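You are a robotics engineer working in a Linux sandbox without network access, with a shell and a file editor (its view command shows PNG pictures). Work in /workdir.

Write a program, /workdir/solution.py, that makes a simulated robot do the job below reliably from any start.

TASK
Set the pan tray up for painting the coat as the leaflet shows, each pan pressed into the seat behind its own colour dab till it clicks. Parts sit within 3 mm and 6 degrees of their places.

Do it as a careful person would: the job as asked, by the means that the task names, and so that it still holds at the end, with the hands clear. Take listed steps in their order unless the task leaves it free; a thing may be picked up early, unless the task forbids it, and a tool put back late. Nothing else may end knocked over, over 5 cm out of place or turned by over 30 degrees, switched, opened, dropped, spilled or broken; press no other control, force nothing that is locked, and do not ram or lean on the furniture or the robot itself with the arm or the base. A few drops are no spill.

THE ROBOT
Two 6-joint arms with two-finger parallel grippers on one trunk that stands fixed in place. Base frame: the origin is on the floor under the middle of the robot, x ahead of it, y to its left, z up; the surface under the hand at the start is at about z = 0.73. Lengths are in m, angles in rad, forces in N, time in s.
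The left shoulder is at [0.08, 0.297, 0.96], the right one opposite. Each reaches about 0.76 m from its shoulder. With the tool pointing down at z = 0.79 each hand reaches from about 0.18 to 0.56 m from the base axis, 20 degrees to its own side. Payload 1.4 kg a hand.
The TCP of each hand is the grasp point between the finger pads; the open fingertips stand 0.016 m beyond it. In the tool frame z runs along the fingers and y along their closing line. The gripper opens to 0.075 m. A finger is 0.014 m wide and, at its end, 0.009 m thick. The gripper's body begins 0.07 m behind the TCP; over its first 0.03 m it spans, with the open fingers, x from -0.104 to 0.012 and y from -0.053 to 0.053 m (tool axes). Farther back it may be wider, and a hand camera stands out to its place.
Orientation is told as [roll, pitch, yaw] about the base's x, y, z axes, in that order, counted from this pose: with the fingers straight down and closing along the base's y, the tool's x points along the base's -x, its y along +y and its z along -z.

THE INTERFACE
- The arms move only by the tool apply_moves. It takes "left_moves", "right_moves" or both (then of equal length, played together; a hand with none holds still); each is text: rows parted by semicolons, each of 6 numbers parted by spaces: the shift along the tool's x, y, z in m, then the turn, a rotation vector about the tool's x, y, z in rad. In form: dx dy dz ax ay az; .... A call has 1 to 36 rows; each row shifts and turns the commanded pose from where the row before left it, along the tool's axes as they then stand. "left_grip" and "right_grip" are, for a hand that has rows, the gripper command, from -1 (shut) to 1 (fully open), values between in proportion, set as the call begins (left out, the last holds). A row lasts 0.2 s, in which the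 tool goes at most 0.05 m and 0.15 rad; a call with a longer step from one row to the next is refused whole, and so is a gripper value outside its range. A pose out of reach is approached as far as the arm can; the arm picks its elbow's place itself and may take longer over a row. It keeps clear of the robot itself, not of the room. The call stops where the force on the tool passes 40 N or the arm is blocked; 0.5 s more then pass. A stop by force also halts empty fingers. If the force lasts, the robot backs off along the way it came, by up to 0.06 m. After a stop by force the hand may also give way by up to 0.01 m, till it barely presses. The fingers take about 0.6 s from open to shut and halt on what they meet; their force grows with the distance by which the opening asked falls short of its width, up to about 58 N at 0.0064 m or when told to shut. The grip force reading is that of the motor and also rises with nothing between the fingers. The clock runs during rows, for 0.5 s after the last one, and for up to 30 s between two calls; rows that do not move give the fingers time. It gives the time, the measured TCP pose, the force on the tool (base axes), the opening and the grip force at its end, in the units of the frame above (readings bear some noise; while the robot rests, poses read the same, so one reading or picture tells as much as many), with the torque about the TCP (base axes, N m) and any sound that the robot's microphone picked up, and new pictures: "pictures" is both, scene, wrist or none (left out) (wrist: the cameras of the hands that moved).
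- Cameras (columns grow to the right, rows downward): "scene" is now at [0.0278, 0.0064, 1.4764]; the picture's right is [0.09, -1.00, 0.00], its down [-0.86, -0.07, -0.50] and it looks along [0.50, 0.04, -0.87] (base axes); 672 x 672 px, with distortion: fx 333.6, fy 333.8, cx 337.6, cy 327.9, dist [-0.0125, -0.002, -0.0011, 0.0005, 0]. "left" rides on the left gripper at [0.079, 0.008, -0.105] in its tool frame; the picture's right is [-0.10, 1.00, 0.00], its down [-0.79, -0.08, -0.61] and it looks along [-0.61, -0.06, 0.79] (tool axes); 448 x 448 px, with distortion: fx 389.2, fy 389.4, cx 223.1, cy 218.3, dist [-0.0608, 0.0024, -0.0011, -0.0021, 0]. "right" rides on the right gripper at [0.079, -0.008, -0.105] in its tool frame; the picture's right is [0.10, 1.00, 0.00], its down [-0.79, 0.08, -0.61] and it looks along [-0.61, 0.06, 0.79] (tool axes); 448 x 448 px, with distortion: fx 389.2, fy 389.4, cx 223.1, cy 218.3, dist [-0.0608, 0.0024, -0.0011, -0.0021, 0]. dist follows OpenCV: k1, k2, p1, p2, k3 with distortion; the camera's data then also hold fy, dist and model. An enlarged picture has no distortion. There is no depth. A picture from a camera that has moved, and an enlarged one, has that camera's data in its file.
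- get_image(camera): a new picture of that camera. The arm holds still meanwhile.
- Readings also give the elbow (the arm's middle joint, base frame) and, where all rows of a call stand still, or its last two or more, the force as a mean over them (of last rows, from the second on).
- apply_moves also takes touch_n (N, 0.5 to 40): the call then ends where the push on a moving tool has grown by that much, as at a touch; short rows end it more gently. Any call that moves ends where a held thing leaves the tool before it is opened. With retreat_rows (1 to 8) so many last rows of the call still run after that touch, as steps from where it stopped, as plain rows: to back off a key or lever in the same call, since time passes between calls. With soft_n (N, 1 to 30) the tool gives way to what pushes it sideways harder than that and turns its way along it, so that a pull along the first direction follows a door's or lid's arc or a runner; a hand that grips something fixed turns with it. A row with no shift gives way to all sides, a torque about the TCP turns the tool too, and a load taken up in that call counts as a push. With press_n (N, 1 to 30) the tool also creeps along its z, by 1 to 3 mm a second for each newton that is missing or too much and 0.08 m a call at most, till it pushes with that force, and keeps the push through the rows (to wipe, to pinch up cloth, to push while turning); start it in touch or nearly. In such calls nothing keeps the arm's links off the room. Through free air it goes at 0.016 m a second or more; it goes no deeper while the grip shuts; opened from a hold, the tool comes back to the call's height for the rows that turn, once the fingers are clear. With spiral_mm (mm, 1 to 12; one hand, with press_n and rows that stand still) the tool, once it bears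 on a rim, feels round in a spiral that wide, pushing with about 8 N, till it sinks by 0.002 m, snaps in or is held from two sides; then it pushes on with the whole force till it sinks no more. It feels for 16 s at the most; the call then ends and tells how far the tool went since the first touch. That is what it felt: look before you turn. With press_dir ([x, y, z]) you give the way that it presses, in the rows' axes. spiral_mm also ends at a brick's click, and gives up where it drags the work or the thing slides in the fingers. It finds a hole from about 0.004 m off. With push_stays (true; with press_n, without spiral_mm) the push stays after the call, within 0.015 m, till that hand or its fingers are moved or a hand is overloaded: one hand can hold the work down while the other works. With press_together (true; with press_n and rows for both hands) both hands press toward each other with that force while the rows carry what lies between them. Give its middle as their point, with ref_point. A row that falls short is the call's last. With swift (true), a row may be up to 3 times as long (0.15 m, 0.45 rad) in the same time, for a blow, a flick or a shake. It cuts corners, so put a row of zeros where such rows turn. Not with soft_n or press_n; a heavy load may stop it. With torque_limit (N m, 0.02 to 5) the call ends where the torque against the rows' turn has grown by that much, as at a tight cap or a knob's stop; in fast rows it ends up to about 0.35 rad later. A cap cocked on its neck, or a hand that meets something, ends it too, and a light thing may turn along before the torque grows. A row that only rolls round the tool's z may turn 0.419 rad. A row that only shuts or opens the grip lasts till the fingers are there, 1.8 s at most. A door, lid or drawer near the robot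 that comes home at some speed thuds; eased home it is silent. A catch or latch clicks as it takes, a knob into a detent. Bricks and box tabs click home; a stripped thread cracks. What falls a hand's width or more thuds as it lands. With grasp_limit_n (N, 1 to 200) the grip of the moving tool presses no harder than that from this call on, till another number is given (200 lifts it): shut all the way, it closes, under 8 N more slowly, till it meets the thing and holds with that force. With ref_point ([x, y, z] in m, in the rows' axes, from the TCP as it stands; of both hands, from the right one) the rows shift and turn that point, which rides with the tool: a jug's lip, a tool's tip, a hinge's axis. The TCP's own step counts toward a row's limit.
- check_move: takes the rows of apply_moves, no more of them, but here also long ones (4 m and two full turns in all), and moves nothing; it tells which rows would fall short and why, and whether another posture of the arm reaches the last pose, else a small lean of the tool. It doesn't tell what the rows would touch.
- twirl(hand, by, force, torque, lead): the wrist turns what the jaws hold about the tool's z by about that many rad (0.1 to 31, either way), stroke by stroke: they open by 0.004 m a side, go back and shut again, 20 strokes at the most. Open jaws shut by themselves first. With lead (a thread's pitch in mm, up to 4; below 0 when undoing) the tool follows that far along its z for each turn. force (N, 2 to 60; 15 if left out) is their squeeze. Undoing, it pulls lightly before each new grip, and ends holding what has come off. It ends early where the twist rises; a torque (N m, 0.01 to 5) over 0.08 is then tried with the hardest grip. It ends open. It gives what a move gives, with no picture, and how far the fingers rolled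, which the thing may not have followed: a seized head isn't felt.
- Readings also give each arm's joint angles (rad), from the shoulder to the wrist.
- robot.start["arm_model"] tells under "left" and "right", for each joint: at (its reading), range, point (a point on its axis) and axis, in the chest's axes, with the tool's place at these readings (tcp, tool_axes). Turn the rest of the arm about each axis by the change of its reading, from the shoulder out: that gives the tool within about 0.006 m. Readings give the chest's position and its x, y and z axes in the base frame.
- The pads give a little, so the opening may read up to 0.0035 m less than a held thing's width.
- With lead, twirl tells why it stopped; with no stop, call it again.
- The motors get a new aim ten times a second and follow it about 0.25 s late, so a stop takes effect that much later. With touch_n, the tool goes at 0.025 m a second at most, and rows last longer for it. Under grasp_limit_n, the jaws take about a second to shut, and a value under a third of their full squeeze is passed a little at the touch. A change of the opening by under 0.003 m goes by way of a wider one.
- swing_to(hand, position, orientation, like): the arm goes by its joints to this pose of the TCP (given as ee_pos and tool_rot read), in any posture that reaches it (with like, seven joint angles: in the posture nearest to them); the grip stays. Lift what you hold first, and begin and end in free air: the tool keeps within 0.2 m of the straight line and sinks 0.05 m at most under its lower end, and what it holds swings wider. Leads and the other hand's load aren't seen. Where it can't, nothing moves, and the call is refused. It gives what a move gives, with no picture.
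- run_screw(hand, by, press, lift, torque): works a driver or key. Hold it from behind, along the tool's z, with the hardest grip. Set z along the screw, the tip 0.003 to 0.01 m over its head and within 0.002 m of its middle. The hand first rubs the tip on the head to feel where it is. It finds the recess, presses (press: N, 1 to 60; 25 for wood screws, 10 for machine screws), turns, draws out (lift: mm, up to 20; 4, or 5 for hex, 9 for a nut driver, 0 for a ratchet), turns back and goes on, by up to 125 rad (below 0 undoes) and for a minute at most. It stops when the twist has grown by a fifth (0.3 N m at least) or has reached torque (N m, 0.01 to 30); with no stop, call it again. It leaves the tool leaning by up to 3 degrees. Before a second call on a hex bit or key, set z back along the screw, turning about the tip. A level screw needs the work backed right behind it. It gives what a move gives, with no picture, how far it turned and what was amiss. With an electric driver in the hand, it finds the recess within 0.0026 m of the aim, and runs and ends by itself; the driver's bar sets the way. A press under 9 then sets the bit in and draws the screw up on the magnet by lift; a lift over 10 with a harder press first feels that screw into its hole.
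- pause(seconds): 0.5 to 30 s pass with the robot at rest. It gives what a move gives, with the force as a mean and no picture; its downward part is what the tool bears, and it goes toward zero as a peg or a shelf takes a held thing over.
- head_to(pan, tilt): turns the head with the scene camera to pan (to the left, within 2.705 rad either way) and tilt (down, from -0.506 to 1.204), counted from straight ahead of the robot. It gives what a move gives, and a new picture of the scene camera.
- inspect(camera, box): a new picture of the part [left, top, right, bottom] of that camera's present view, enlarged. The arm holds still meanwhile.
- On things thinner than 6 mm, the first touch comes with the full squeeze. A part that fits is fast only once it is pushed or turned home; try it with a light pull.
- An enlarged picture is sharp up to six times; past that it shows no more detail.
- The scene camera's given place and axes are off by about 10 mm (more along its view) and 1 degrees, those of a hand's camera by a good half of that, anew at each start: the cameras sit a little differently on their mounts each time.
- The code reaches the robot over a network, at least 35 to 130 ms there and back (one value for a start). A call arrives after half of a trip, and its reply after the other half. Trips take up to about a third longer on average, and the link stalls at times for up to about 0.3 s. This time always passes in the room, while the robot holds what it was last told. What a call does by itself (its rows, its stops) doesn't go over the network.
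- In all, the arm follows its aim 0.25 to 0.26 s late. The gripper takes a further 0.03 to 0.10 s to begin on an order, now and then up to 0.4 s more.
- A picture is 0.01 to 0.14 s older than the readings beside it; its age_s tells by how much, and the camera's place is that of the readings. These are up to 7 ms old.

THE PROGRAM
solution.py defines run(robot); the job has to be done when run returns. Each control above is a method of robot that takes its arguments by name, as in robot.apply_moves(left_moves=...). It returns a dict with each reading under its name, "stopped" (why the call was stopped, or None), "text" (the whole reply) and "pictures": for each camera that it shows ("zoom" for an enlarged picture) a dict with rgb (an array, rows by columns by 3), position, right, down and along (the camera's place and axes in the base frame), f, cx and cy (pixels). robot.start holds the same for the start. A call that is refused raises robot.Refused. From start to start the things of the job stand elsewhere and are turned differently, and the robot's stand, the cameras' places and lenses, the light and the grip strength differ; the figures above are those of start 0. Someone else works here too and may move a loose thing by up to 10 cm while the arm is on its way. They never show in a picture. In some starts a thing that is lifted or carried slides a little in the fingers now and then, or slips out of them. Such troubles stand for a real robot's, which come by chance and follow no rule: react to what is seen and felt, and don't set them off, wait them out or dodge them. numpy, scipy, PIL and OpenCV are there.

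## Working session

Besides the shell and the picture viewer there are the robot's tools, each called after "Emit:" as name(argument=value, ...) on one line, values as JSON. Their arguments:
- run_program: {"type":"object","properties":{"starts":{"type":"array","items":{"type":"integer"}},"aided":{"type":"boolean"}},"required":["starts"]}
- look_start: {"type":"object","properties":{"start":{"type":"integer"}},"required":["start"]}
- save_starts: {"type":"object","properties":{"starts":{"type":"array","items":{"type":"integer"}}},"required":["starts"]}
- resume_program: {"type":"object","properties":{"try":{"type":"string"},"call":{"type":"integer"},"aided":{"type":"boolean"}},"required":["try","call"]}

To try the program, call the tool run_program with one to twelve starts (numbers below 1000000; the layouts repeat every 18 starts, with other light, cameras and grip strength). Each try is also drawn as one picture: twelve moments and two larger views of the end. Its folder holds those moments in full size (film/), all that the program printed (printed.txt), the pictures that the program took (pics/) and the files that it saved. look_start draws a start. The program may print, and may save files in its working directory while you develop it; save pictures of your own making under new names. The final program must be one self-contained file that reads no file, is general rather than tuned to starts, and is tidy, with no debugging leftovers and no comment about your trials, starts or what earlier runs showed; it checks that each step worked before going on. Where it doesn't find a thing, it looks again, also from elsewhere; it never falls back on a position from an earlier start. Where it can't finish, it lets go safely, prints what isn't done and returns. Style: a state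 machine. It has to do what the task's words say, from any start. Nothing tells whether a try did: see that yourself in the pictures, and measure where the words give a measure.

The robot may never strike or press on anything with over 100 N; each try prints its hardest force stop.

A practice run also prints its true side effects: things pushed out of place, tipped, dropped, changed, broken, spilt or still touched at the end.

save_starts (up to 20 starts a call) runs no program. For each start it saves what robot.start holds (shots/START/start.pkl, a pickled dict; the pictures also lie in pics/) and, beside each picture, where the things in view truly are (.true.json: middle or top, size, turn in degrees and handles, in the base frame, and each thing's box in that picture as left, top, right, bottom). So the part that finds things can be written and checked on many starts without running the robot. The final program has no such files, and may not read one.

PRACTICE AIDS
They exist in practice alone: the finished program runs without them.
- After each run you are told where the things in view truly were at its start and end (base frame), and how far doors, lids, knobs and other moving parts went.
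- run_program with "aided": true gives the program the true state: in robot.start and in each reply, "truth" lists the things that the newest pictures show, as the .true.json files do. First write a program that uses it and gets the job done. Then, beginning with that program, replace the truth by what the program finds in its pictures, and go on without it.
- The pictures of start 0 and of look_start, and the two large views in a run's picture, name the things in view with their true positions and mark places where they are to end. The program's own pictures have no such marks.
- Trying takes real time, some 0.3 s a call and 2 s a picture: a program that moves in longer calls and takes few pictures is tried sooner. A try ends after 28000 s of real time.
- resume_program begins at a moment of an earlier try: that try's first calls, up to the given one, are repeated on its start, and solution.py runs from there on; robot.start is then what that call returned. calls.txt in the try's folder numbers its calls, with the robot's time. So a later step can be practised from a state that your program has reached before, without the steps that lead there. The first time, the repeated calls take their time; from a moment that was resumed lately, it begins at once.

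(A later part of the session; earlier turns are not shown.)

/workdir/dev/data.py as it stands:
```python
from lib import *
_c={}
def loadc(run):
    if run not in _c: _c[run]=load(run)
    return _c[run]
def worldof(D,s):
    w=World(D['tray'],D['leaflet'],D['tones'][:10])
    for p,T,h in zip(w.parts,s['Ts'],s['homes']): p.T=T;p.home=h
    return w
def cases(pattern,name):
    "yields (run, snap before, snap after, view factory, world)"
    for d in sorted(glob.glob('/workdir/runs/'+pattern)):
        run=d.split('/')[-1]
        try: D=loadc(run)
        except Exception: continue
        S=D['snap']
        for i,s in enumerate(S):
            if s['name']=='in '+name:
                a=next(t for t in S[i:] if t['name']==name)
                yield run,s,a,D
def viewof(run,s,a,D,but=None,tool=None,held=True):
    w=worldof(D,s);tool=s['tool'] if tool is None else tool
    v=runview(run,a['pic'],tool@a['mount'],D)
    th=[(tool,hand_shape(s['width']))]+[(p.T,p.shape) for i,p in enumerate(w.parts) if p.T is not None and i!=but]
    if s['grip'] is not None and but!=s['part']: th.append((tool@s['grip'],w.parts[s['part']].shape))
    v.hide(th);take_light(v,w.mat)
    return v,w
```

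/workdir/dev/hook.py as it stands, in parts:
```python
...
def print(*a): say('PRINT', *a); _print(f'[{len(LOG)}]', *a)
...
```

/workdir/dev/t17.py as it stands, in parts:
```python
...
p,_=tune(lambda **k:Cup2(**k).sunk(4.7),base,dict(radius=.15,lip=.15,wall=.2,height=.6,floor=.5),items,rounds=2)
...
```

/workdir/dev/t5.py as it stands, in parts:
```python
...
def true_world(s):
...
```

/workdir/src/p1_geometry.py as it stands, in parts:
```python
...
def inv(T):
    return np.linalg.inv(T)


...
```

```bash
cd /workdir; awk -F'[][ ]' '$2>=145 && $2<=195' runs/025_start13/trace.txt | cut -c1-200
```

```text
[145 t247.8]   bearing 0.86 d [ 1.1 -0.4 -0.8  0.  -0.2 -0.1] 
[145 t247.8]   check 0.79 off [ 0.6  0.1  0.5  0.3 -0.5 -0. ] home True
[145 t247.8] == front dipper at [ 190. -152.  750.] tilt 18: right c9.4 w38/52 lean 23,40 slack 45,38 via [ 442. -109.  753.]
[147 t257.0]   spot 0.68 d [ 5.  -2.7  4.6  0.  -0.   0. ] err [-13.1   8.1   2.   -1.2  -0.7  -1.9]
[147 t257.0] == front dipper at [ 190. -152.  751.] tilt 11: right c8.2 w38/52 lean 20,30 slack 44,34 
[149 t263.1]   spot 0.74 d [ 0.2  0.6 -1.6  0.  -0.   0. ] err [-12.9   8.7   0.4  -1.2  -0.7  -1.9]
[152 t267.7]   spot 0.64 d [-0.9  1.4 -1.7 -0.   0.  -0. ] err [-14.   10.2  -1.4  -1.2  -0.7  -1.9]
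[158 t274.9]   feel 0.60 w 36.6 grip-plan [ 0.5  0.1 -1.   0.5 -0.5  0.3]
[160 t283.9]   feel 0.87 w 36.6 grip-plan [ 0.   0.1 -1.2  0.6 -3.4  0.3]
[160 t283.9]   bearing 0.84 d [ 3.4  0.3 -1.4  1.  -0.3  0.1] off [-0.8  2.3 19.4  3.6  2.  -0. ] lead [0. 0. 0.]
[165 t289.4]   feel 0.81 w 36.6 grip-plan [-0.   0.1 -1.1  0.6 -3.6  0.4]
[165 t289.4]   bearing 0.87 d [ 0.9 -0.   0.5 -0.1 -0.1  0.1] off [ 1.8 -0.3 13.1  0.1 -0.  -0. ] lead [-3.2  1.  -6.8]
[167 t293.5] PRINT front dipper: the right hand does not get to its aim
[170 t308.0]   recover
[171 t308.0]   feel 0.84 w 36.6 grip-plan [ 0.1 -0.  -0.  -0.  -0.1 -0. ]
[185 t322.5]   sink 13 miss [ 1.2  1.2 -2.7] lead [ -4.3  -3.8 -14.9] Fz 5.0
[192 t333.1] survey tray [382.92  91.5 ] missing [] doubted []
[192 t333.1] == front dipper at [ 438. -107.  753.] tilt 0: right c1.2 w38/52 lean 0,0 slack 36,36 
[194 t343.6]   spot 0.86 d [-0.5  0.4  0.5  0.3  0.5  0. ] err [-16.6   9.7  -1.6  -1.3  -0.   -2. ]
```

```bash
cd /workdir/dev; cat t5.py; cat t50.py; cat t56.py; cat > t62.py <<'EOF'
from data import *
D=loadc('025_start14')
s=[s for s in D['snap'] if s['name']=='in choose' and s['call']==238][0]
w=worldof(D,s); p=w.parts[11]
print(p.T, inv(w.leaflet)@p.T[:,3], w.leaflet)
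EOF
python3 t62.py
```

```text
from t1 import *
class FR: pass
def true_world(s):
    log,tr=survey(s);TR=pose(np.r_[np.array(tr['pan tray'][0]['centre'][:2])*1000,738])
    _,leaf,Ts=pickle.load(open(f'/tmp/world{s}.pkl','rb'))
    w=World(TR,leaf,[WHITE]*10)
    for i,p in enumerate(w.parts):
        t=tr[truename(i,p)][1 if i==11 else 0];p.T=truthpose(t)
        if 3<t['tilt']<60:
            tips=pose(p.T[:3,3])@TIPS@pose(turn=p.T[:3,:3]);tips=tips[abs(tilt(tips)-t['tilt'])<2.1];p.T=tips[w.rise(p,tips).argmin()]
    r=FR();r.start=log[0][2]
    return w,[Arm('left',r.start,None),Arm('right',r.start,None)]
def desc(leg):
    a,b=leg.start@leg.entry,leg.end@leg.hold
    return f"{leg.arm.name[0]} c{leg.cost:.1f} w{leg.width:.0f}/{leg.opening:.0f} lean {180-tilt(a):.0f} slack {slack(posture(leg.arm.side,a)):.0f},{slack(posture(leg.arm.side,b)):.0f}"+('' if leg.last else f' via {leg.end[:2,3].round(0)}')
if __name__=='__main__':
  for s in map(int,sys.argv[1:]):
    w,arms=true_world(s);print('L',s,w.tray[:2,3]);t0=time.time();out=[]
    for i,p in enumerate(w.parts):
        o=f'{i}:';t1=time.time()
        for k in range(3):
            leg=plan_leg(w,arms,p)
            if leg is None: o+=f' NONE {p.T[:3,3]}';break
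            o+=' ['+desc(leg)+']';p.T=leg.end;p.relays+=1
            if leg.last: break
        p.T=p.goal
        if 'via' in o or 'NONE' in o or leg.cost>11 or len(sys.argv)==2: print('  ',o,f't{time.time()-t1:.0f}',flush=True)
    print('  t',round(time.time()-t0,1))
from t5 import *
# how far can each part be taken?
w,arms=true_world(5)
arms[1].fixes=[(np.zeros(6),np.zeros(6))]
w.parts[13].T=None
for i in (10,12,13):
    p=w.parts[i];keep=p.T
    for r in (640,670,690,710,730,750):
        o=''
        for yaw in ((0,) if i!=13 else (0,30,60,90,120,150)):
            p.T=pose((60+r,-300,730+p.shape.half[2]),Z*yaw)
            if i!=10: w.parts[10].T=None
            h=picks(arms[1],p,w.obstacles(but=p),True)[0];T=h['start']@h['entry']
            o+=f" | c{h['cost']:.0f} lean{180-tilt(T):.0f} tip{abs(np.degrees(np.arcsin(T[2,1]))):.0f} w{h['width']:.0f} s{slack(posture(-1,T)):.0f} p{h['play']:.0f}"
        print(p.name,r,o,flush=True)
    p.T=keep if i!=10 else None
from t55 import *
import t5
base,arms=true_world(0)
GRID=[(20,305),(-130,189),(-55,247),(-55,305),(-55,189),(20,189),(-130,247),(-130,305),(95,305),(20,247)]
def layout(seed):
    r=np.random.default_rng(seed)
    TR=pose((r.choice([350,400,450,500,550],p=[.08,.12,.28,.18,.34]),r.choice([-20,30,80,130],p=[.3,.33,.3,.07]),738))
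    leaf=TR@pose((r.uniform(200,228),r.uniform(-80,80),-8),Z*r.uniform(-12,12))@spin(Y,25)
    w=World(TR,leaf,[WHITE]*10)
    for p,g in zip(w.parts,GRID): p.T=TR@pose((*g,7),Z*90*0)
    for p in w.parts[:10]: p.T=pose(p.T[:3,3],base.parts[3].T[:3,:3])
    for p,q in zip(w.parts[14:],base.parts[14:]): p.T=TR@inv(base.tray)@q.T
    def ok(p):
        g=gaps(w,p);g.pop('slot');return min(g.values())>13.5
    for i in r.permutation(10)[:r.integers(1,5)]:
        p=w.parts[i];keep=p.T
        for _ in range(50):
            p.T=pose(keep[:3,3]+(*r.uniform(-20,20,2),0),Z*r.uniform(0,180))
            if ok(p): break
            p.T=keep
    for p in w.parts[10:14]:
        while True:
            T=TR@pose((r.uniform(-198,260),r.uniform(-440,70),0),Z*r.uniform(0,360))
            tips=pose(T[:3,3])@TIPS@pose(turn=T[:3,:3]);rise=w.rise(p,tips);k=rise.argmin();p.T=raised(tips[k],rise[k])
            rr=min(np.hypot(T[0,3]-60,T[1,3]-y) for y in (300,-300))
            if rr<730 and T[0,3]>200 and ok(p) and gaps(w,p)['slot']>1: break
    return w
if __name__=='__main__':
  for seed in range(int(sys.argv[1]),int(sys.argv[2])):
    w=layout(seed);t0=time.time()
    for i,p in enumerate(w.parts):
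        o=f'{seed} {w.tray[:2,3]} {i} {p.T[:3,3].round()} t{tilt(p.T):.0f}:';worst=0
        for k in range(3):
            leg=plan_leg(w,arms,p)
            if leg is None: o+=' NONE';break
            o+=' ['+desc(leg)+']';p.T=leg.end;p.relays+=1;worst=max(worst,leg.pick['cost'][0])
            if leg.last: break
        p.T=p.goal
        if 'NONE' in o or worst>17 or not leg.last: print(o,flush=True)
    print('done',seed,round(time.time()-t0),flush=True)
[[ -1.    -0.    -0.01 489.16]
 [ -0.01   0.     1.   -78.46]
 [  0.     1.    -0.   757.04]
 [  0.     0.     0.     1.  ]] [-121.31 -156.56  -29.03    1.  ] [[  0.89   0.1    0.44 626.38]
 [ -0.09   0.99  -0.04  64.75]
 [ -0.44  -0.     0.9  730.01]
 [  0.     0.     0.     1.  ]]
```

```bash
cd /workdir; ls runs/025_start14 | grep -E "ov_0(202|205|238)"; python3 - <<'EOF'
import cv2,numpy as np,glob
f=sorted(glob.glob('/workdir/runs/025_start14/ov_0202_spot.jpg')+glob.glob('/workdir/runs/025_start14/ov_0238_survey*.jpg'))
ims=[cv2.resize(cv2.imread(x),(700,700)) for x in f]
cv2.imwrite('/tmp/a.png',np.hstack(ims))
EOF
```

```text
ov_0202_spot.jpg
ov_0205_survey0.jpg
ov_0205_survey1.jpg
ov_0238_survey0.jpg
ov_0238_survey1.jpg
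```

View /tmp/a.png

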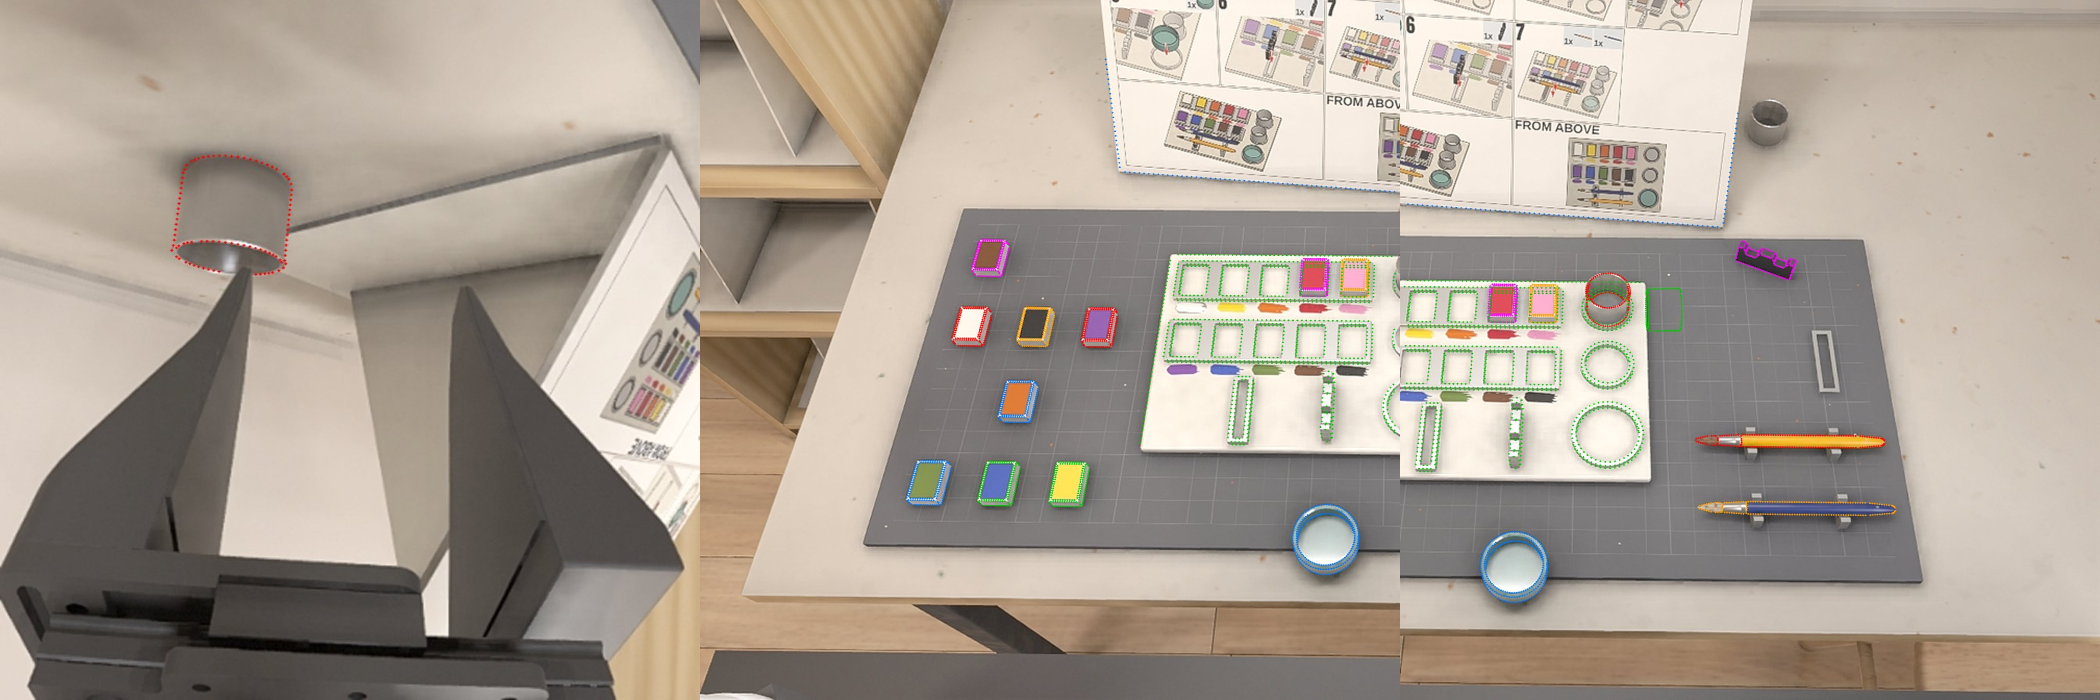

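```bash
cd /workdir/dev; sed -n 1,40p t1.py; cat > t63.py <<'EOF'
from t5 import *
rows=[]
for s in range(18):
    w,arms=true_world(s)
    for p in w.parts[10:14]:
        x,y=p.T[:2,3]; rows.append((round(min(np.hypot(x-60,y+300),np.hypot(x-60,y-300))),s,p.name,round(x),round(y),(inv(w.tray)@p.T)[:2,3].round(),(inv(w.leaflet)@p.T)[:2,3].round()))
for r in sorted(rows,key=lambda r:-r[0])[:16]: print(r)
rel=np.array([r[5] for r in rows]);print(rel.min(0),rel.max(0))
EOF
OMP_NUM_THREADS=1 python3 t63.py
```

```text
from c4 import *
cams=pickle.load(open('cams.pkl','rb'))
NAMES=['white','lemon yellow','chestnut orange','crimson red','rose pink','violet','ultramarine blue','olive green','umber brown','black']
def truename(i,p): return NAMES[i]+' pan' if i<10 else ['steel dipper','steel dipper','mixing dish','black brush rest','blue sable brush','yellow sable brush'][i-10]
def truthpose(t):
    return pose(np.array(t['centre'])*1000,Z*(90 if 'sable' in t['name'] else t['yaw']+90))
def world_for(s):
    log,tr=survey(s);TR=pose(np.r_[np.array(tr['pan tray'][0]['centre'][:2])*1000,738])
    vs=[View(log[i][2]['pictures']['zoom'],cams[s]) for i in (3,4)]
    w=World(TR,find_leaflet(vs,TR),[WHITE]*10);take_light(vs[0],TR);take_light(vs[1],TR);w=World(TR,w.leaflet,read_dabs(vs[0],TR))
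    return log,tr,vs,w
if __name__=='__main__':
  ims=[]
  for s in map(int,sys.argv[1:]):
    t0=time.time();log,tr,vs,w=world_for(s)
    v0=View(log[2][2]['pictures']['scene']);T=find_tray(v0);t1=time.time()
    w.search(vs)
    L=inv(w.tray)@w.leaflet
    out=f'{s} t {t1-t0:.1f} {time.time()-t1:.1f} tray {None if T is None else gap(w.tray,T).round(0)} leaf {L[:3,3].round(0)} {Rotation.from_matrix(L[:3,:3]).as_euler("xyz",degrees=True).round(0)}'
    errs=[]
    for i,p in enumerate(w.parts):
        if p.T is None: out+=f'\n    MISSING {p.name}';continue
        t=min(tr[truename(i,p)],key=lambda t:norm(truthpose(t)[:3,3]-p.T[:3,3]));g=gap(likest(p.shape,truthpose(t),p.T),p.T);tt=t['tilt']%90
        errs.append(norm(g[:3]))
        if norm(g[:3])>3 or abs(g[5])>5 or abs(tilt(p.T)-tt)>3: out+=f'\n    {p.name} {g.round(1)} tilt {tilt(p.T):.0f} true {tt}'
    print(out,'max',np.round(max(errs),1),flush=True)
    pickle.dump((w.tray,w.leaflet,[p.T for p in w.parts]),open(f'/tmp/world{s}.pkl','wb'))
    ims+=[draw(v,[(p.shape,p.T) for p in w.parts if p.T is not None]+[(LEAFLET,w.leaflet)]) for v in vs]
  mont(ims[:4],'/tmp/a.png',2,800)
(710, 5, 'front dipper', 767, -236, array([ 217., -316.]), array([ -34., -278.]))
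(691, 1, 'front dipper', 751, -311, array([ 201., -341.]), array([  -7., -335.]))
(681, 1, 'brush rest', 685, -30, array([135., -60.]), array([-84., -58.]))
(681, 10, 'brush rest', 739, -350, array([ 239., -330.]), array([  14., -276.]))
(680, 2, 'brush rest', 727, -168, array([ 227., -298.]), array([   3., -282.]))
(663, 15, 'back dipper', 722, -326, array([ 172., -356.]), array([ -21., -389.]))
(646, 0, 'back dipper', 706, -298, array([ 256., -328.]), array([ -17., -332.]))
(645, 3, 'front dipper', 702, -243, array([ 152., -323.]), array([ -65., -277.]))
(634, 14, 'front dipper', 686, -198, array([ 236., -278.]), array([  50., -268.]))
(631, 4, 'front dipper', 691, -317, array([ 141., -297.]), array([ -66., -248.]))
(621, 5, 'brush rest', 681, -290, array([ 131., -370.]), array([-112., -324.]))
(614, 10, 'front dipper', 674, -279, array([ 174., -259.]), array([ -49., -206.]))
(608, 9, 'front dipper', 654, -168, array([ 204., -248.]), array([   8., -329.]))
(605, 17, 'mixing dish', 665, -317, array([ 215., -297.]), array([  49., -337.]))
(600, 3, 'back dipper', 633, -122, array([  83., -202.]), array([-127., -156.]))
(575, 6, 'front dipper', 607, -123, array([ 107., -203.]), array([ -71., -245.]))
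[-196. -435.] [256.  61.]
```

Emit:
look_start(start=14)

```text
time_s: 0.0
left_ee_pos: [0.2844, 0.27, 0.9828]
left_tool_rot: [0.01, 0.026, 0.0]
left_contact_force: [0.4, 0.1, -0.1]
left_ft_torque: [0.03, -0.04, 0.03]
left_width: 0.075
left_finger_force: 0.1
left_joint angles: [0.117, 0.017, 0.0, 1.803, 1.349, 1.578, 0.117]
left_elbow: [0.0832, 0.2986, 1.2244]
right_ee_pos: [0.2723, -0.0113, 0.9568]
right_tool_rot: [0.009, 0.002, 0.003]
right_contact_force: [0.6, -0.1, 0.2]
right_ft_torque: [-0.01, -0.02, -0.02]
right_width: 0.0752
right_finger_force: 0.1
right_joint angles: [0.841, 0.442, 0.0, 1.377, 1.318, 1.564, 0.84]
right_elbow: [0.1476, -0.2053, 1.2015]
chest position: [-0.0003, -0.0001, 0.96]
chest axes: [[1.0, 0.0, 0.0], [0.0, 1.0, 0.0], [0.0, 0.0, 1.0]]
head pan, tilt: [0.087, 1.082]
pictures: runs/026_start14/pics/000_scene.png, runs/026_start14/pics/000_right.png, runs/026_start14/pics/000_left.png
```

```bash
cd /workdir; ls; wc -l src/*; cat build.sh; cat src/p1_geometry.py src/p2*.py
```

```text
__pycache__
build.sh
dev
pics
runs
shots
solution.py
src
start0
  222 src/p1_geometry.py
  120 src/p2_shapes.py
  266 src/p3_vision.py
  316 src/p4_world.py
  237 src/p5_arm.py
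  169 src/p6_plan.py
  499 src/p7_job.py
 1829 total
#!/bin/bash
# build.sh [final | extra-file]
cd /workdir
if [ "$1" = final ]; then cat src/p*.py > solution.py; else cat src/p*.py dev/hook.py $1 > solution.py; fi
OMP_NUM_THREADS=1 python3 solution.py && python3 dev/names.py solution.py && wc -l solution.py
"""Sets the pan tray up as its leaflet shows.

The scene camera finds the tray and the parts, a planner picks a hand and a hold for each part
(by way of a free spot on the mat where one hold will not do), and the hand's camera steers the
grasp and the insertion. Lengths are in mm and angles in degrees; a pose is a 4 x 4 matrix.
"""
import copy
import functools
import itertools
import re

import cv2
import numpy as np
from scipy.optimize import linear_sum_assignment
from scipy.spatial import ConvexHull
from scipy.spatial.distance import cdist
from scipy.spatial.transform import Rotation

# ---------------------------------------------------------------------------------- geometry

X, Y, Z = np.eye(3)
norm = np.linalg.norm


def pose(place=(0, 0, 0), turn=(0, 0, 0)):
    """The pose at a place, turned by a rotation vector or matrix."""
    T = np.eye(4)
    T[:3, 3] = place
    T[:3, :3] = turn if np.ndim(turn) == 2 else Rotation.from_rotvec(turn, degrees=True).as_matrix()
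    return T


def spin(axis, angle):
    return pose(turn=axis * angle)


def inv(T):
    return np.linalg.inv(T)


def apply(T, points):
    """Points carried by a pose, or by each of a stack of poses."""
    return points @ np.swapaxes(T[..., :3, :3], -1, -2) + T[..., None, :3, 3]


def gap(A, B):
    """Shift and rotation vector, in the outer frame's axes, that take pose A to pose B."""
    turn = Rotation.from_matrix(B[:3, :3] @ A[:3, :3].T).as_rotvec(degrees=True)
    return np.r_[B[:3, 3] - A[:3, 3], turn]


def moved(T, by):
    """A pose, or each of a stack, after such a shift and turn."""
    T = T.copy()
    turns = Rotation.from_rotvec(by[..., 3:].reshape(-1, 3), degrees=True).as_matrix()
    T[..., :3, :3] = turns.reshape(by.shape[:-1] + (3, 3)) @ T[..., :3, :3]
    T[..., :3, 3] += by[..., :3]
    return T


def raised(T, height):
    return pose(Z * height) @ T


def tilt(T):
    return np.degrees(np.arccos(np.clip(T[..., 2, 2], -1, 1)))


def corners(low, high):
    return np.array(list(itertools.product(*zip(low, high))), float)


def circle(centre, radius, count):
    angle = np.arange(count) * 2 * np.pi / count
    return np.add(centre, radius * np.c_[np.cos(angle), np.sin(angle), 0 * angle])


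def hull(points):
    """The planes of the convex solid round some points, repeated to a fixed count."""
    planes = np.unique(ConvexHull(points).equations.round(6), axis=0)
    return np.resize(planes, (20, 4))


def hidden(points, eye, solids, swell):
    """Which points lie behind one of the convex solids, swollen by so much, as seen from the eye."""
    if not len(solids):
        return np.zeros(len(points), bool)
    solids = np.asarray(solids)
    start = np.einsum("pi,sji->psj", points, solids[..., :3]) + solids[..., 3] - swell
    end = solids[..., :3] @ eye + solids[..., 3] - swell
    cross = start / np.where(start == end, 1e-9, start - end)
    enter = np.where(start >= end, cross, 0).max(2)
    leave = np.where(start < end, cross, 1).min(2)
    return (np.maximum(enter, 0) < np.minimum(leave, 1)).any(1)


class Shape:
    """What a camera can make out of a thing: its edges, its tinted faces and what it hides."""

    def __init__(self, half=(0, 0, 0), step=2.0):
        self.half = np.array(half, float)
        self.step = step
        self.edges = np.zeros((0, 10))      # point, tangent, side from which alone it shows, rounding
        self.lathe = np.zeros((0, 3))       # station on the axis, radius, slope
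        self.axis = Z
        self.solids = []
        self.skin = np.zeros((0, 3))        # where its colour shows
        self.round = False
        self.same = [pose()]                # turns that leave it looking the same
        self.stances = [pose()]             # the ways in which it can lie, the right one first

    def bulk(self):
        """Points all over the outside of the shape."""
        grid = np.array(list(itertools.product(*(np.linspace(-1, 1, int(h / 2.5) + 2) for h in self.half))))
        grid = grid[abs(grid).max(1) == 1]
        if self.round:
            grid[:, :2] *= (abs(grid[:, :2]).max(1) / (norm(grid[:, :2], axis=1) + 1e-9))[:, None]
        return grid * self.half

    def path(self, points, facing=(0, 0, 0), rounding=0):
        points = np.array(points, float)
            count = max(1, int(norm(b - a) / self.step))
            part = (np.arange(count) + 1.0)[:, None] / (count + 1)
            rest = np.tile(np.r_[(b - a) / norm(b - a), facing, rounding], (count, 1))
            self.edges = np.r_[self.edges, np.c_[a + part * (b - a), rest]]

    def frame(self, centre, half_x, half_y, facing=0, rounding=0):
        """A level rectangle; facing 1 or -1 shows each side from outside or inside only."""
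        for out, along in ((X * half_x, Y * half_y), (Y * half_y, X * half_x)):
            for side in (1, -1):
                middle = np.add(centre, side * out)
                self.path([middle - along, middle + along], facing * side * out / norm(out), rounding)

    def slab(self, centre, half_y, profile, pieces):
        """A plate from the right half of its outline in x and z, and that of its convex pieces."""
        def faces(points):
            return [np.insert(np.array(points, float), 1, side * half_y, axis=1) + centre for side in (-1, 1)]
        outline = faces(profile + [(-x, z) for x, z in profile[::-1]] + profile[:1])
        for points in outline + list(np.stack(outline, 1)[:-1]):
            self.path(points)
        for piece in pieces:
            right, left = (np.concatenate(faces([(side * x, z) for x, z in piece])) for side in (1, -1))
            self.solids += [hull(np.r_[right, left])] if min(piece)[0] == 0 else [hull(right), hull(left)]

    def ring(self, centre, radius, facing=0):
        out = circle((0, 0, 0), 1, int(2 * np.pi * radius / self.step))
        self.edges = np.r_[self.edges, np.c_[centre + radius * out, np.cross(Z, out), facing * out, np.zeros(len(out))]]

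    def turned(self, axis, profile):
        """The outline of a round body from its profile of (station, radius)."""
        self.axis = axis
        for a, b in zip(np.array(profile, float), profile[1:]):
            count = max(1, int((b[0] - a[0]) / self.step))
            part = (np.arange(count) + 1.0)[:, None] / (count + 1)
            slope = np.full(count, (b[1] - a[1]) / (b[0] - a[0]))
            self.lathe = np.r_[self.lathe, np.c_[a + part * (b - a), slope]]

    def sunk(self, depth):
        """The same shape with its foot hidden in a seat."""
        shape = copy.copy(self)
        shape.edges = self.edges[self.edges[:, 2] > depth - self.half[2]]
        return shape

    def holding(self, things):
        """The same shape, partly hidden by things that are set into it, as (pose, shape)."""
        shape = copy.copy(self)
        shape.solids = self.solids + [planes @ inv(T) - (0, 0, 0, 1.2) for T, thing in things for planes in thing.solids]
        return shape

    def seen_from(self, eye):
        """Points and tangents of the edges that show from an eye in the shape's own frame."""
        edges = self.edges.copy()
        sight = eye - edges[:, :3]
        facing = (sight * edges[:, 6:9]).sum(1) / norm(sight, axis=1)
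        up = np.cross(edges[:, 3:6], sight)
        edges[:, :3] += up * (edges[:, 9] * np.sign(up[:, 2]) / (norm(up, axis=1) + 1e-9))[:, None]
        edges = edges[(facing > 0.1) | ~edges[:, 6:9].any(1)]
        found = [edges[~hidden(edges[:, :3], eye, self.solids, -0.2), :6]]
        across = eye - self.axis * (eye @ self.axis)
        station, radius, slope = self.lathe.T[:, :, None]
        cos = (radius + slope * (eye @ self.axis - station)) / (norm(across) + 1e-9)
        across /= norm(across) + 1e-9
        for side in (1, -1):
            out = cos * across + side * np.sqrt(abs(1 - cos ** 2)) * np.cross(self.axis, across)
            tangent = (self.axis + slope * out) / np.hypot(1, slope)
            found.append(np.c_[station * self.axis + radius * out, tangent][abs(cos[:, 0]) < 0.9])
        found = np.concatenate(found)
        return found[:, :3], found[:, 3:]


class Cup(Shape):
    """A round vessel with a rounded lip."""

    def __init__(self, radius, height, wall, floor, lip):
        super().__init__((radius, radius, height / 2))
        self.wall, self.floor = wall, floor - height / 2
        self.lip = lip                      # the radius and height of the lip's core
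        self.round = True
        self.ring(Z * (0.7 - height / 2), radius - 0.3)
        self.turned(Z, [(-height / 2, radius), (height / 2, radius)])
        self.solids = [hull(np.r_[circle(Z * height / 2, radius, 18), circle(Z * (0.7 - height / 2), radius - 0.3, 18)])]
        self.skin = circle((0, 0, 0), radius * 0.7, 12)
        self.same = [spin(Z, yaw) for yaw in range(0, 360, 15)]
        self.stances += [spin(X, 90), spin(X, 180)]

    def seen_from(self, eye):
        radius, _, top = self.half
        out = circle((0, 0, 0), 1, int(2 * np.pi * radius / self.step))
        along = np.cross(Z, out)
        lip = out * self.lip[0] + Z * self.lip[1]
        grazing = np.cross(along, eye - lip)
        grazing /= norm(grazing, axis=1)[:, None]
        found = [np.hstack(super().seen_from(eye))]
        for normals in (grazing, -grazing):
            clear = (normals[:, 2] > -0.3) & ((eye[2] > top) | (out @ eye > radius))
            found.append(np.c_[lip + normals * self.wall / 2, along][clear])
        if eye[2] > top:
            floor = out * (radius - self.wall) + Z * self.floor
            mouth = floor + (eye - floor) * (top - self.floor) / (eye[2] - self.floor)
            found.append(np.c_[floor, along][norm(mouth[:, :2], axis=1) < radius - self.wall - 0.5])
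        return np.hsplit(np.concatenate(found), 2)
# ------------------------------------------------------------------ the things and their places

MAT_TOP, MAT_THICKNESS = 738.0, 8.0
ROBOT_FRONT = 172.0                         # the edge of the plate that carries the arms
PLATE = 11.0                                # the tray's floor over the mat
SEATS = [(x, 108.0 - 37 * k) for x in (68.0, 4.0) for k in range(5)]    # the back row first
DAB_BEFORE_SEAT = 27.5
RINGS = [(67.9, -98.1), (7.9, -98.1), (-60.1, -98.1)]
SLOT, FIXED_REST = (-64.2, 52.1), (-64.2, -21.9)
NOTCH, NOTCH_FLOOR = 14.0, 16.0
BRUSH_MIDDLE = 24.1
# Blocks in the frame of the tray or the mat: x, y, half length, half width, top.
ON_TRAY = [(0, 0, 100, 135, PLATE), (*SEATS[2], 21, 91, PLATE + 3.5), (*SEATS[7], 21, 91, PLATE + 3.5),
           (4, -98, 88, 30, PLATE + 4.7), (*SLOT, 30.6, 8, PLATE + 5.6), (*FIXED_REST, 27, 4, PLATE + 24)]
BRUSH_STANDS = [(x, y) for x in (-124, -64) for y in (-217, -287)]
ON_MAT = [(40, -200, 260, 637, -MAT_THICKNESS), (-10, 0, 170, 350, 0), (20, -295, 31, 8, 6)]
ON_MAT += [(x, y, 12.5, 4, 8) for x, y in BRUSH_STANDS]
POSTS = [(x + side * 9, y, 3.5, 4, 16) for x, y in BRUSH_STANDS for side in (1, -1)]
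# Lightness and chroma against the mat.
WHITE, STEEL, BLACK = (0.9, 0.01, 0.03, -0.04), (-0.2, 0.04, 0.01, -0.05), (-0.8, 0.03, 0, -0.03)
TEAL, BLUE, YELLOW = (0.1, -0.15, 0.1, 0.05), (-0.3, -0.3, -0.14, 0.44), (0.15, 0.75, 0.42, -1.17)


def add_rest(shape, centre):
    outer, inner = [(26.9, 11.4), (22.35, 11.4), (19.4, 7.6), (19.4, 3.6)], [(8.6, 3.6), (8.6, 7.6), (5.75, 11.4)]
    shape.slab(centre, 3.9, [(26.9, -12)] + outer + inner,
               [[(0, -12), (26.9, -12), (26.9, 3.6)], [(0, 3.6)] + inner, [(26.9, 3.6)] + outer])


def tray_shape():
    shape = Shape((100, 135, 35), step=4.0)
    walls = [(seat, 17.3, 12.45, 3.45, -1) for seat in SEATS]
    walls += [(seat, 21.0, 91.1, 3.45, 1) for seat in (SEATS[2], SEATS[7])]
    walls += [(SLOT, 27.5, 4.6, 5.6, -1), (SLOT, 30.6, 8.0, 5.6, 1)]
    for place, half_x, half_y, height, facing in walls:
        shape.frame((*place, PLATE + height), half_x, half_y)
        if half_y > 5:
            shape.frame((*place, PLATE), half_x, half_y, facing)
    for place, bore in zip(RINGS, (19.43, 19.43, 26.43)):
        for radius, facing in ((bore, -1), (bore + 3.55, 1)):
            shape.ring((*place, PLATE + 4.7), radius)
            shape.ring((*place, PLATE), radius, facing)
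    add_rest(shape, (*FIXED_REST, PLATE + 12))
    shape.frame((0, 0, PLATE - 3), 97, 132, -1, rounding=3)
    return shape


def pan_shape(painted):
    shape = Shape((17, 12, 7))
    shape.slab((0, 0, 0), 12, [(17, -3.85), (17, 7)], [])
    shape.frame((0, 0, -7), 14, 9)
    shape.solids = [hull(np.r_[corners((-17, -12, -3.85), (17, 12, 7)), corners((-14, -9, -7), (14, 9, 7))])]
    if painted:
        shape.frame((0, 0, 7.1), 15.55, 10.55)
    shape.skin = np.array([(x, y, 7.0) for x in (-11, 0, 11) for y in (-6, 0, 6)])
    shape.same.append(spin(Z, 180))
    shape.stances += [spin(X, 90), spin(X, 180), spin(Y, 90)]
    return shape


def rest_shape():
    shape = Shape((27, 4, 12))
    add_rest(shape, (0, 0, 0))
    shape.skin = np.array([(x, 0, z) for x in range(-24, 25, 8) for z in (-6, 2)], float)
    shape.same.append(spin(Z, 180))
    shape.stances += [spin(X, 90), spin(X, 180)]
    return shape


def brush_shape():
    shape = Shape((80, 5, 5))
    butt = [(-77 - 3 * np.cos(angle), 3.1 * np.sin(angle)) for angle in np.linspace(0, np.pi / 2, 9)]
    shape.turned(X, butt + [(-58, 4.93), (40, 4.93), (59, 3.7), (66, 4), (79, 0.8)])
    for station, radius in ((40, 5), (59.5, 3.7)):
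        hoop = circle((0, 0, station), radius, 20)[:, ::-1]
        for a, b in zip(hoop, np.roll(hoop, 1, axis=0)):
            shape.path([a, b], (a + b) * (0, 1, 1) / (2 * radius))
    shape.solids = [hull(corners((-76, -3, -3), (76, 3, 3)))]
    shape.skin = np.outer(np.arange(-76, 40, 6), X)
    shape.same = [spin(X, roll + flip) for flip in (0, 180) for roll in (0, 10, -10, 20, -20)]
    return shape


def stands_shape():
    shape = Shape()
    horn = [(11.85, 0), (11.85, 15.5), (8.2, 15.5), (5.4, 11.6), (5.4, 8)]
    for x, y in BRUSH_STANDS:
        shape.slab((x, y, 0), 3.9, horn, [[(0, 0), (11.85, 0), (11.85, 8)], horn])
    return shape


def hand_shape(opening):
    """The fingers and the gripper's body in the tool frame."""
    shape = Shape()
    for side in (1, -1):
        def spot(x, out, z):
            return x, side * (opening / 2 + out), z
        shape.path([spot(8.2, 1.67, 11.2), spot(8.4, 6.18, -15.1), spot(8.6, 22.57, -54.9)])
        if opening > 60:
            shape.path([spot(-2.8, -1.46, 11.2), spot(-41.1, 0.95, -28.9)])
        levels = [[spot(x, out, z) for x in (8.5, back) for out in (inner, outer)] for z, back, inner, outer
                  in ((15, -3, -1, 1.5), (-15, -28, 0, 6.2), (-70, -80, 0, 29))]
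        shape.solids += [hull(levels[0] + levels[1]), hull(levels[1] + levels[2])]
    shape.solids.append(hull(corners((-104, -53, -100), (10, 53, -66))))
    return shape


TRAY, REST, BRUSH = tray_shape(), rest_shape(), brush_shape()
PAN, BLANK_PAN = pan_shape(True), pan_shape(False)      # white paint makes no edge in its pan
DIPPER, DISH = Cup(19, 30, 1.5, 2, (18.75, 14.05)), Cup(26, 18, 3.15, 4, (24.4, 7.4))
STANDS = stands_shape()
MAT = Shape((170, 350, 0), step=6.0)
MAT.frame((-10, 0, 0), 170, 350)
TRAY_ON_MAT = Shape(step=8.0)               # as much as a picture of the whole table shows
TRAY_ON_MAT.frame((-10, 0, 0), 170, 350)
TRAY_ON_MAT.frame((0, 0, PLATE - 2), 100, 135)
LEAFLET = Shape((4, 210, 150), step=5.0)    # from the middle of its foot, z up along the sheet
LEAFLET.path([(0, 210, 120), (0, 210, 0), (0, -210, 0), (0, -210, 120)])
LEAFLET_SLANT = 25.0
```

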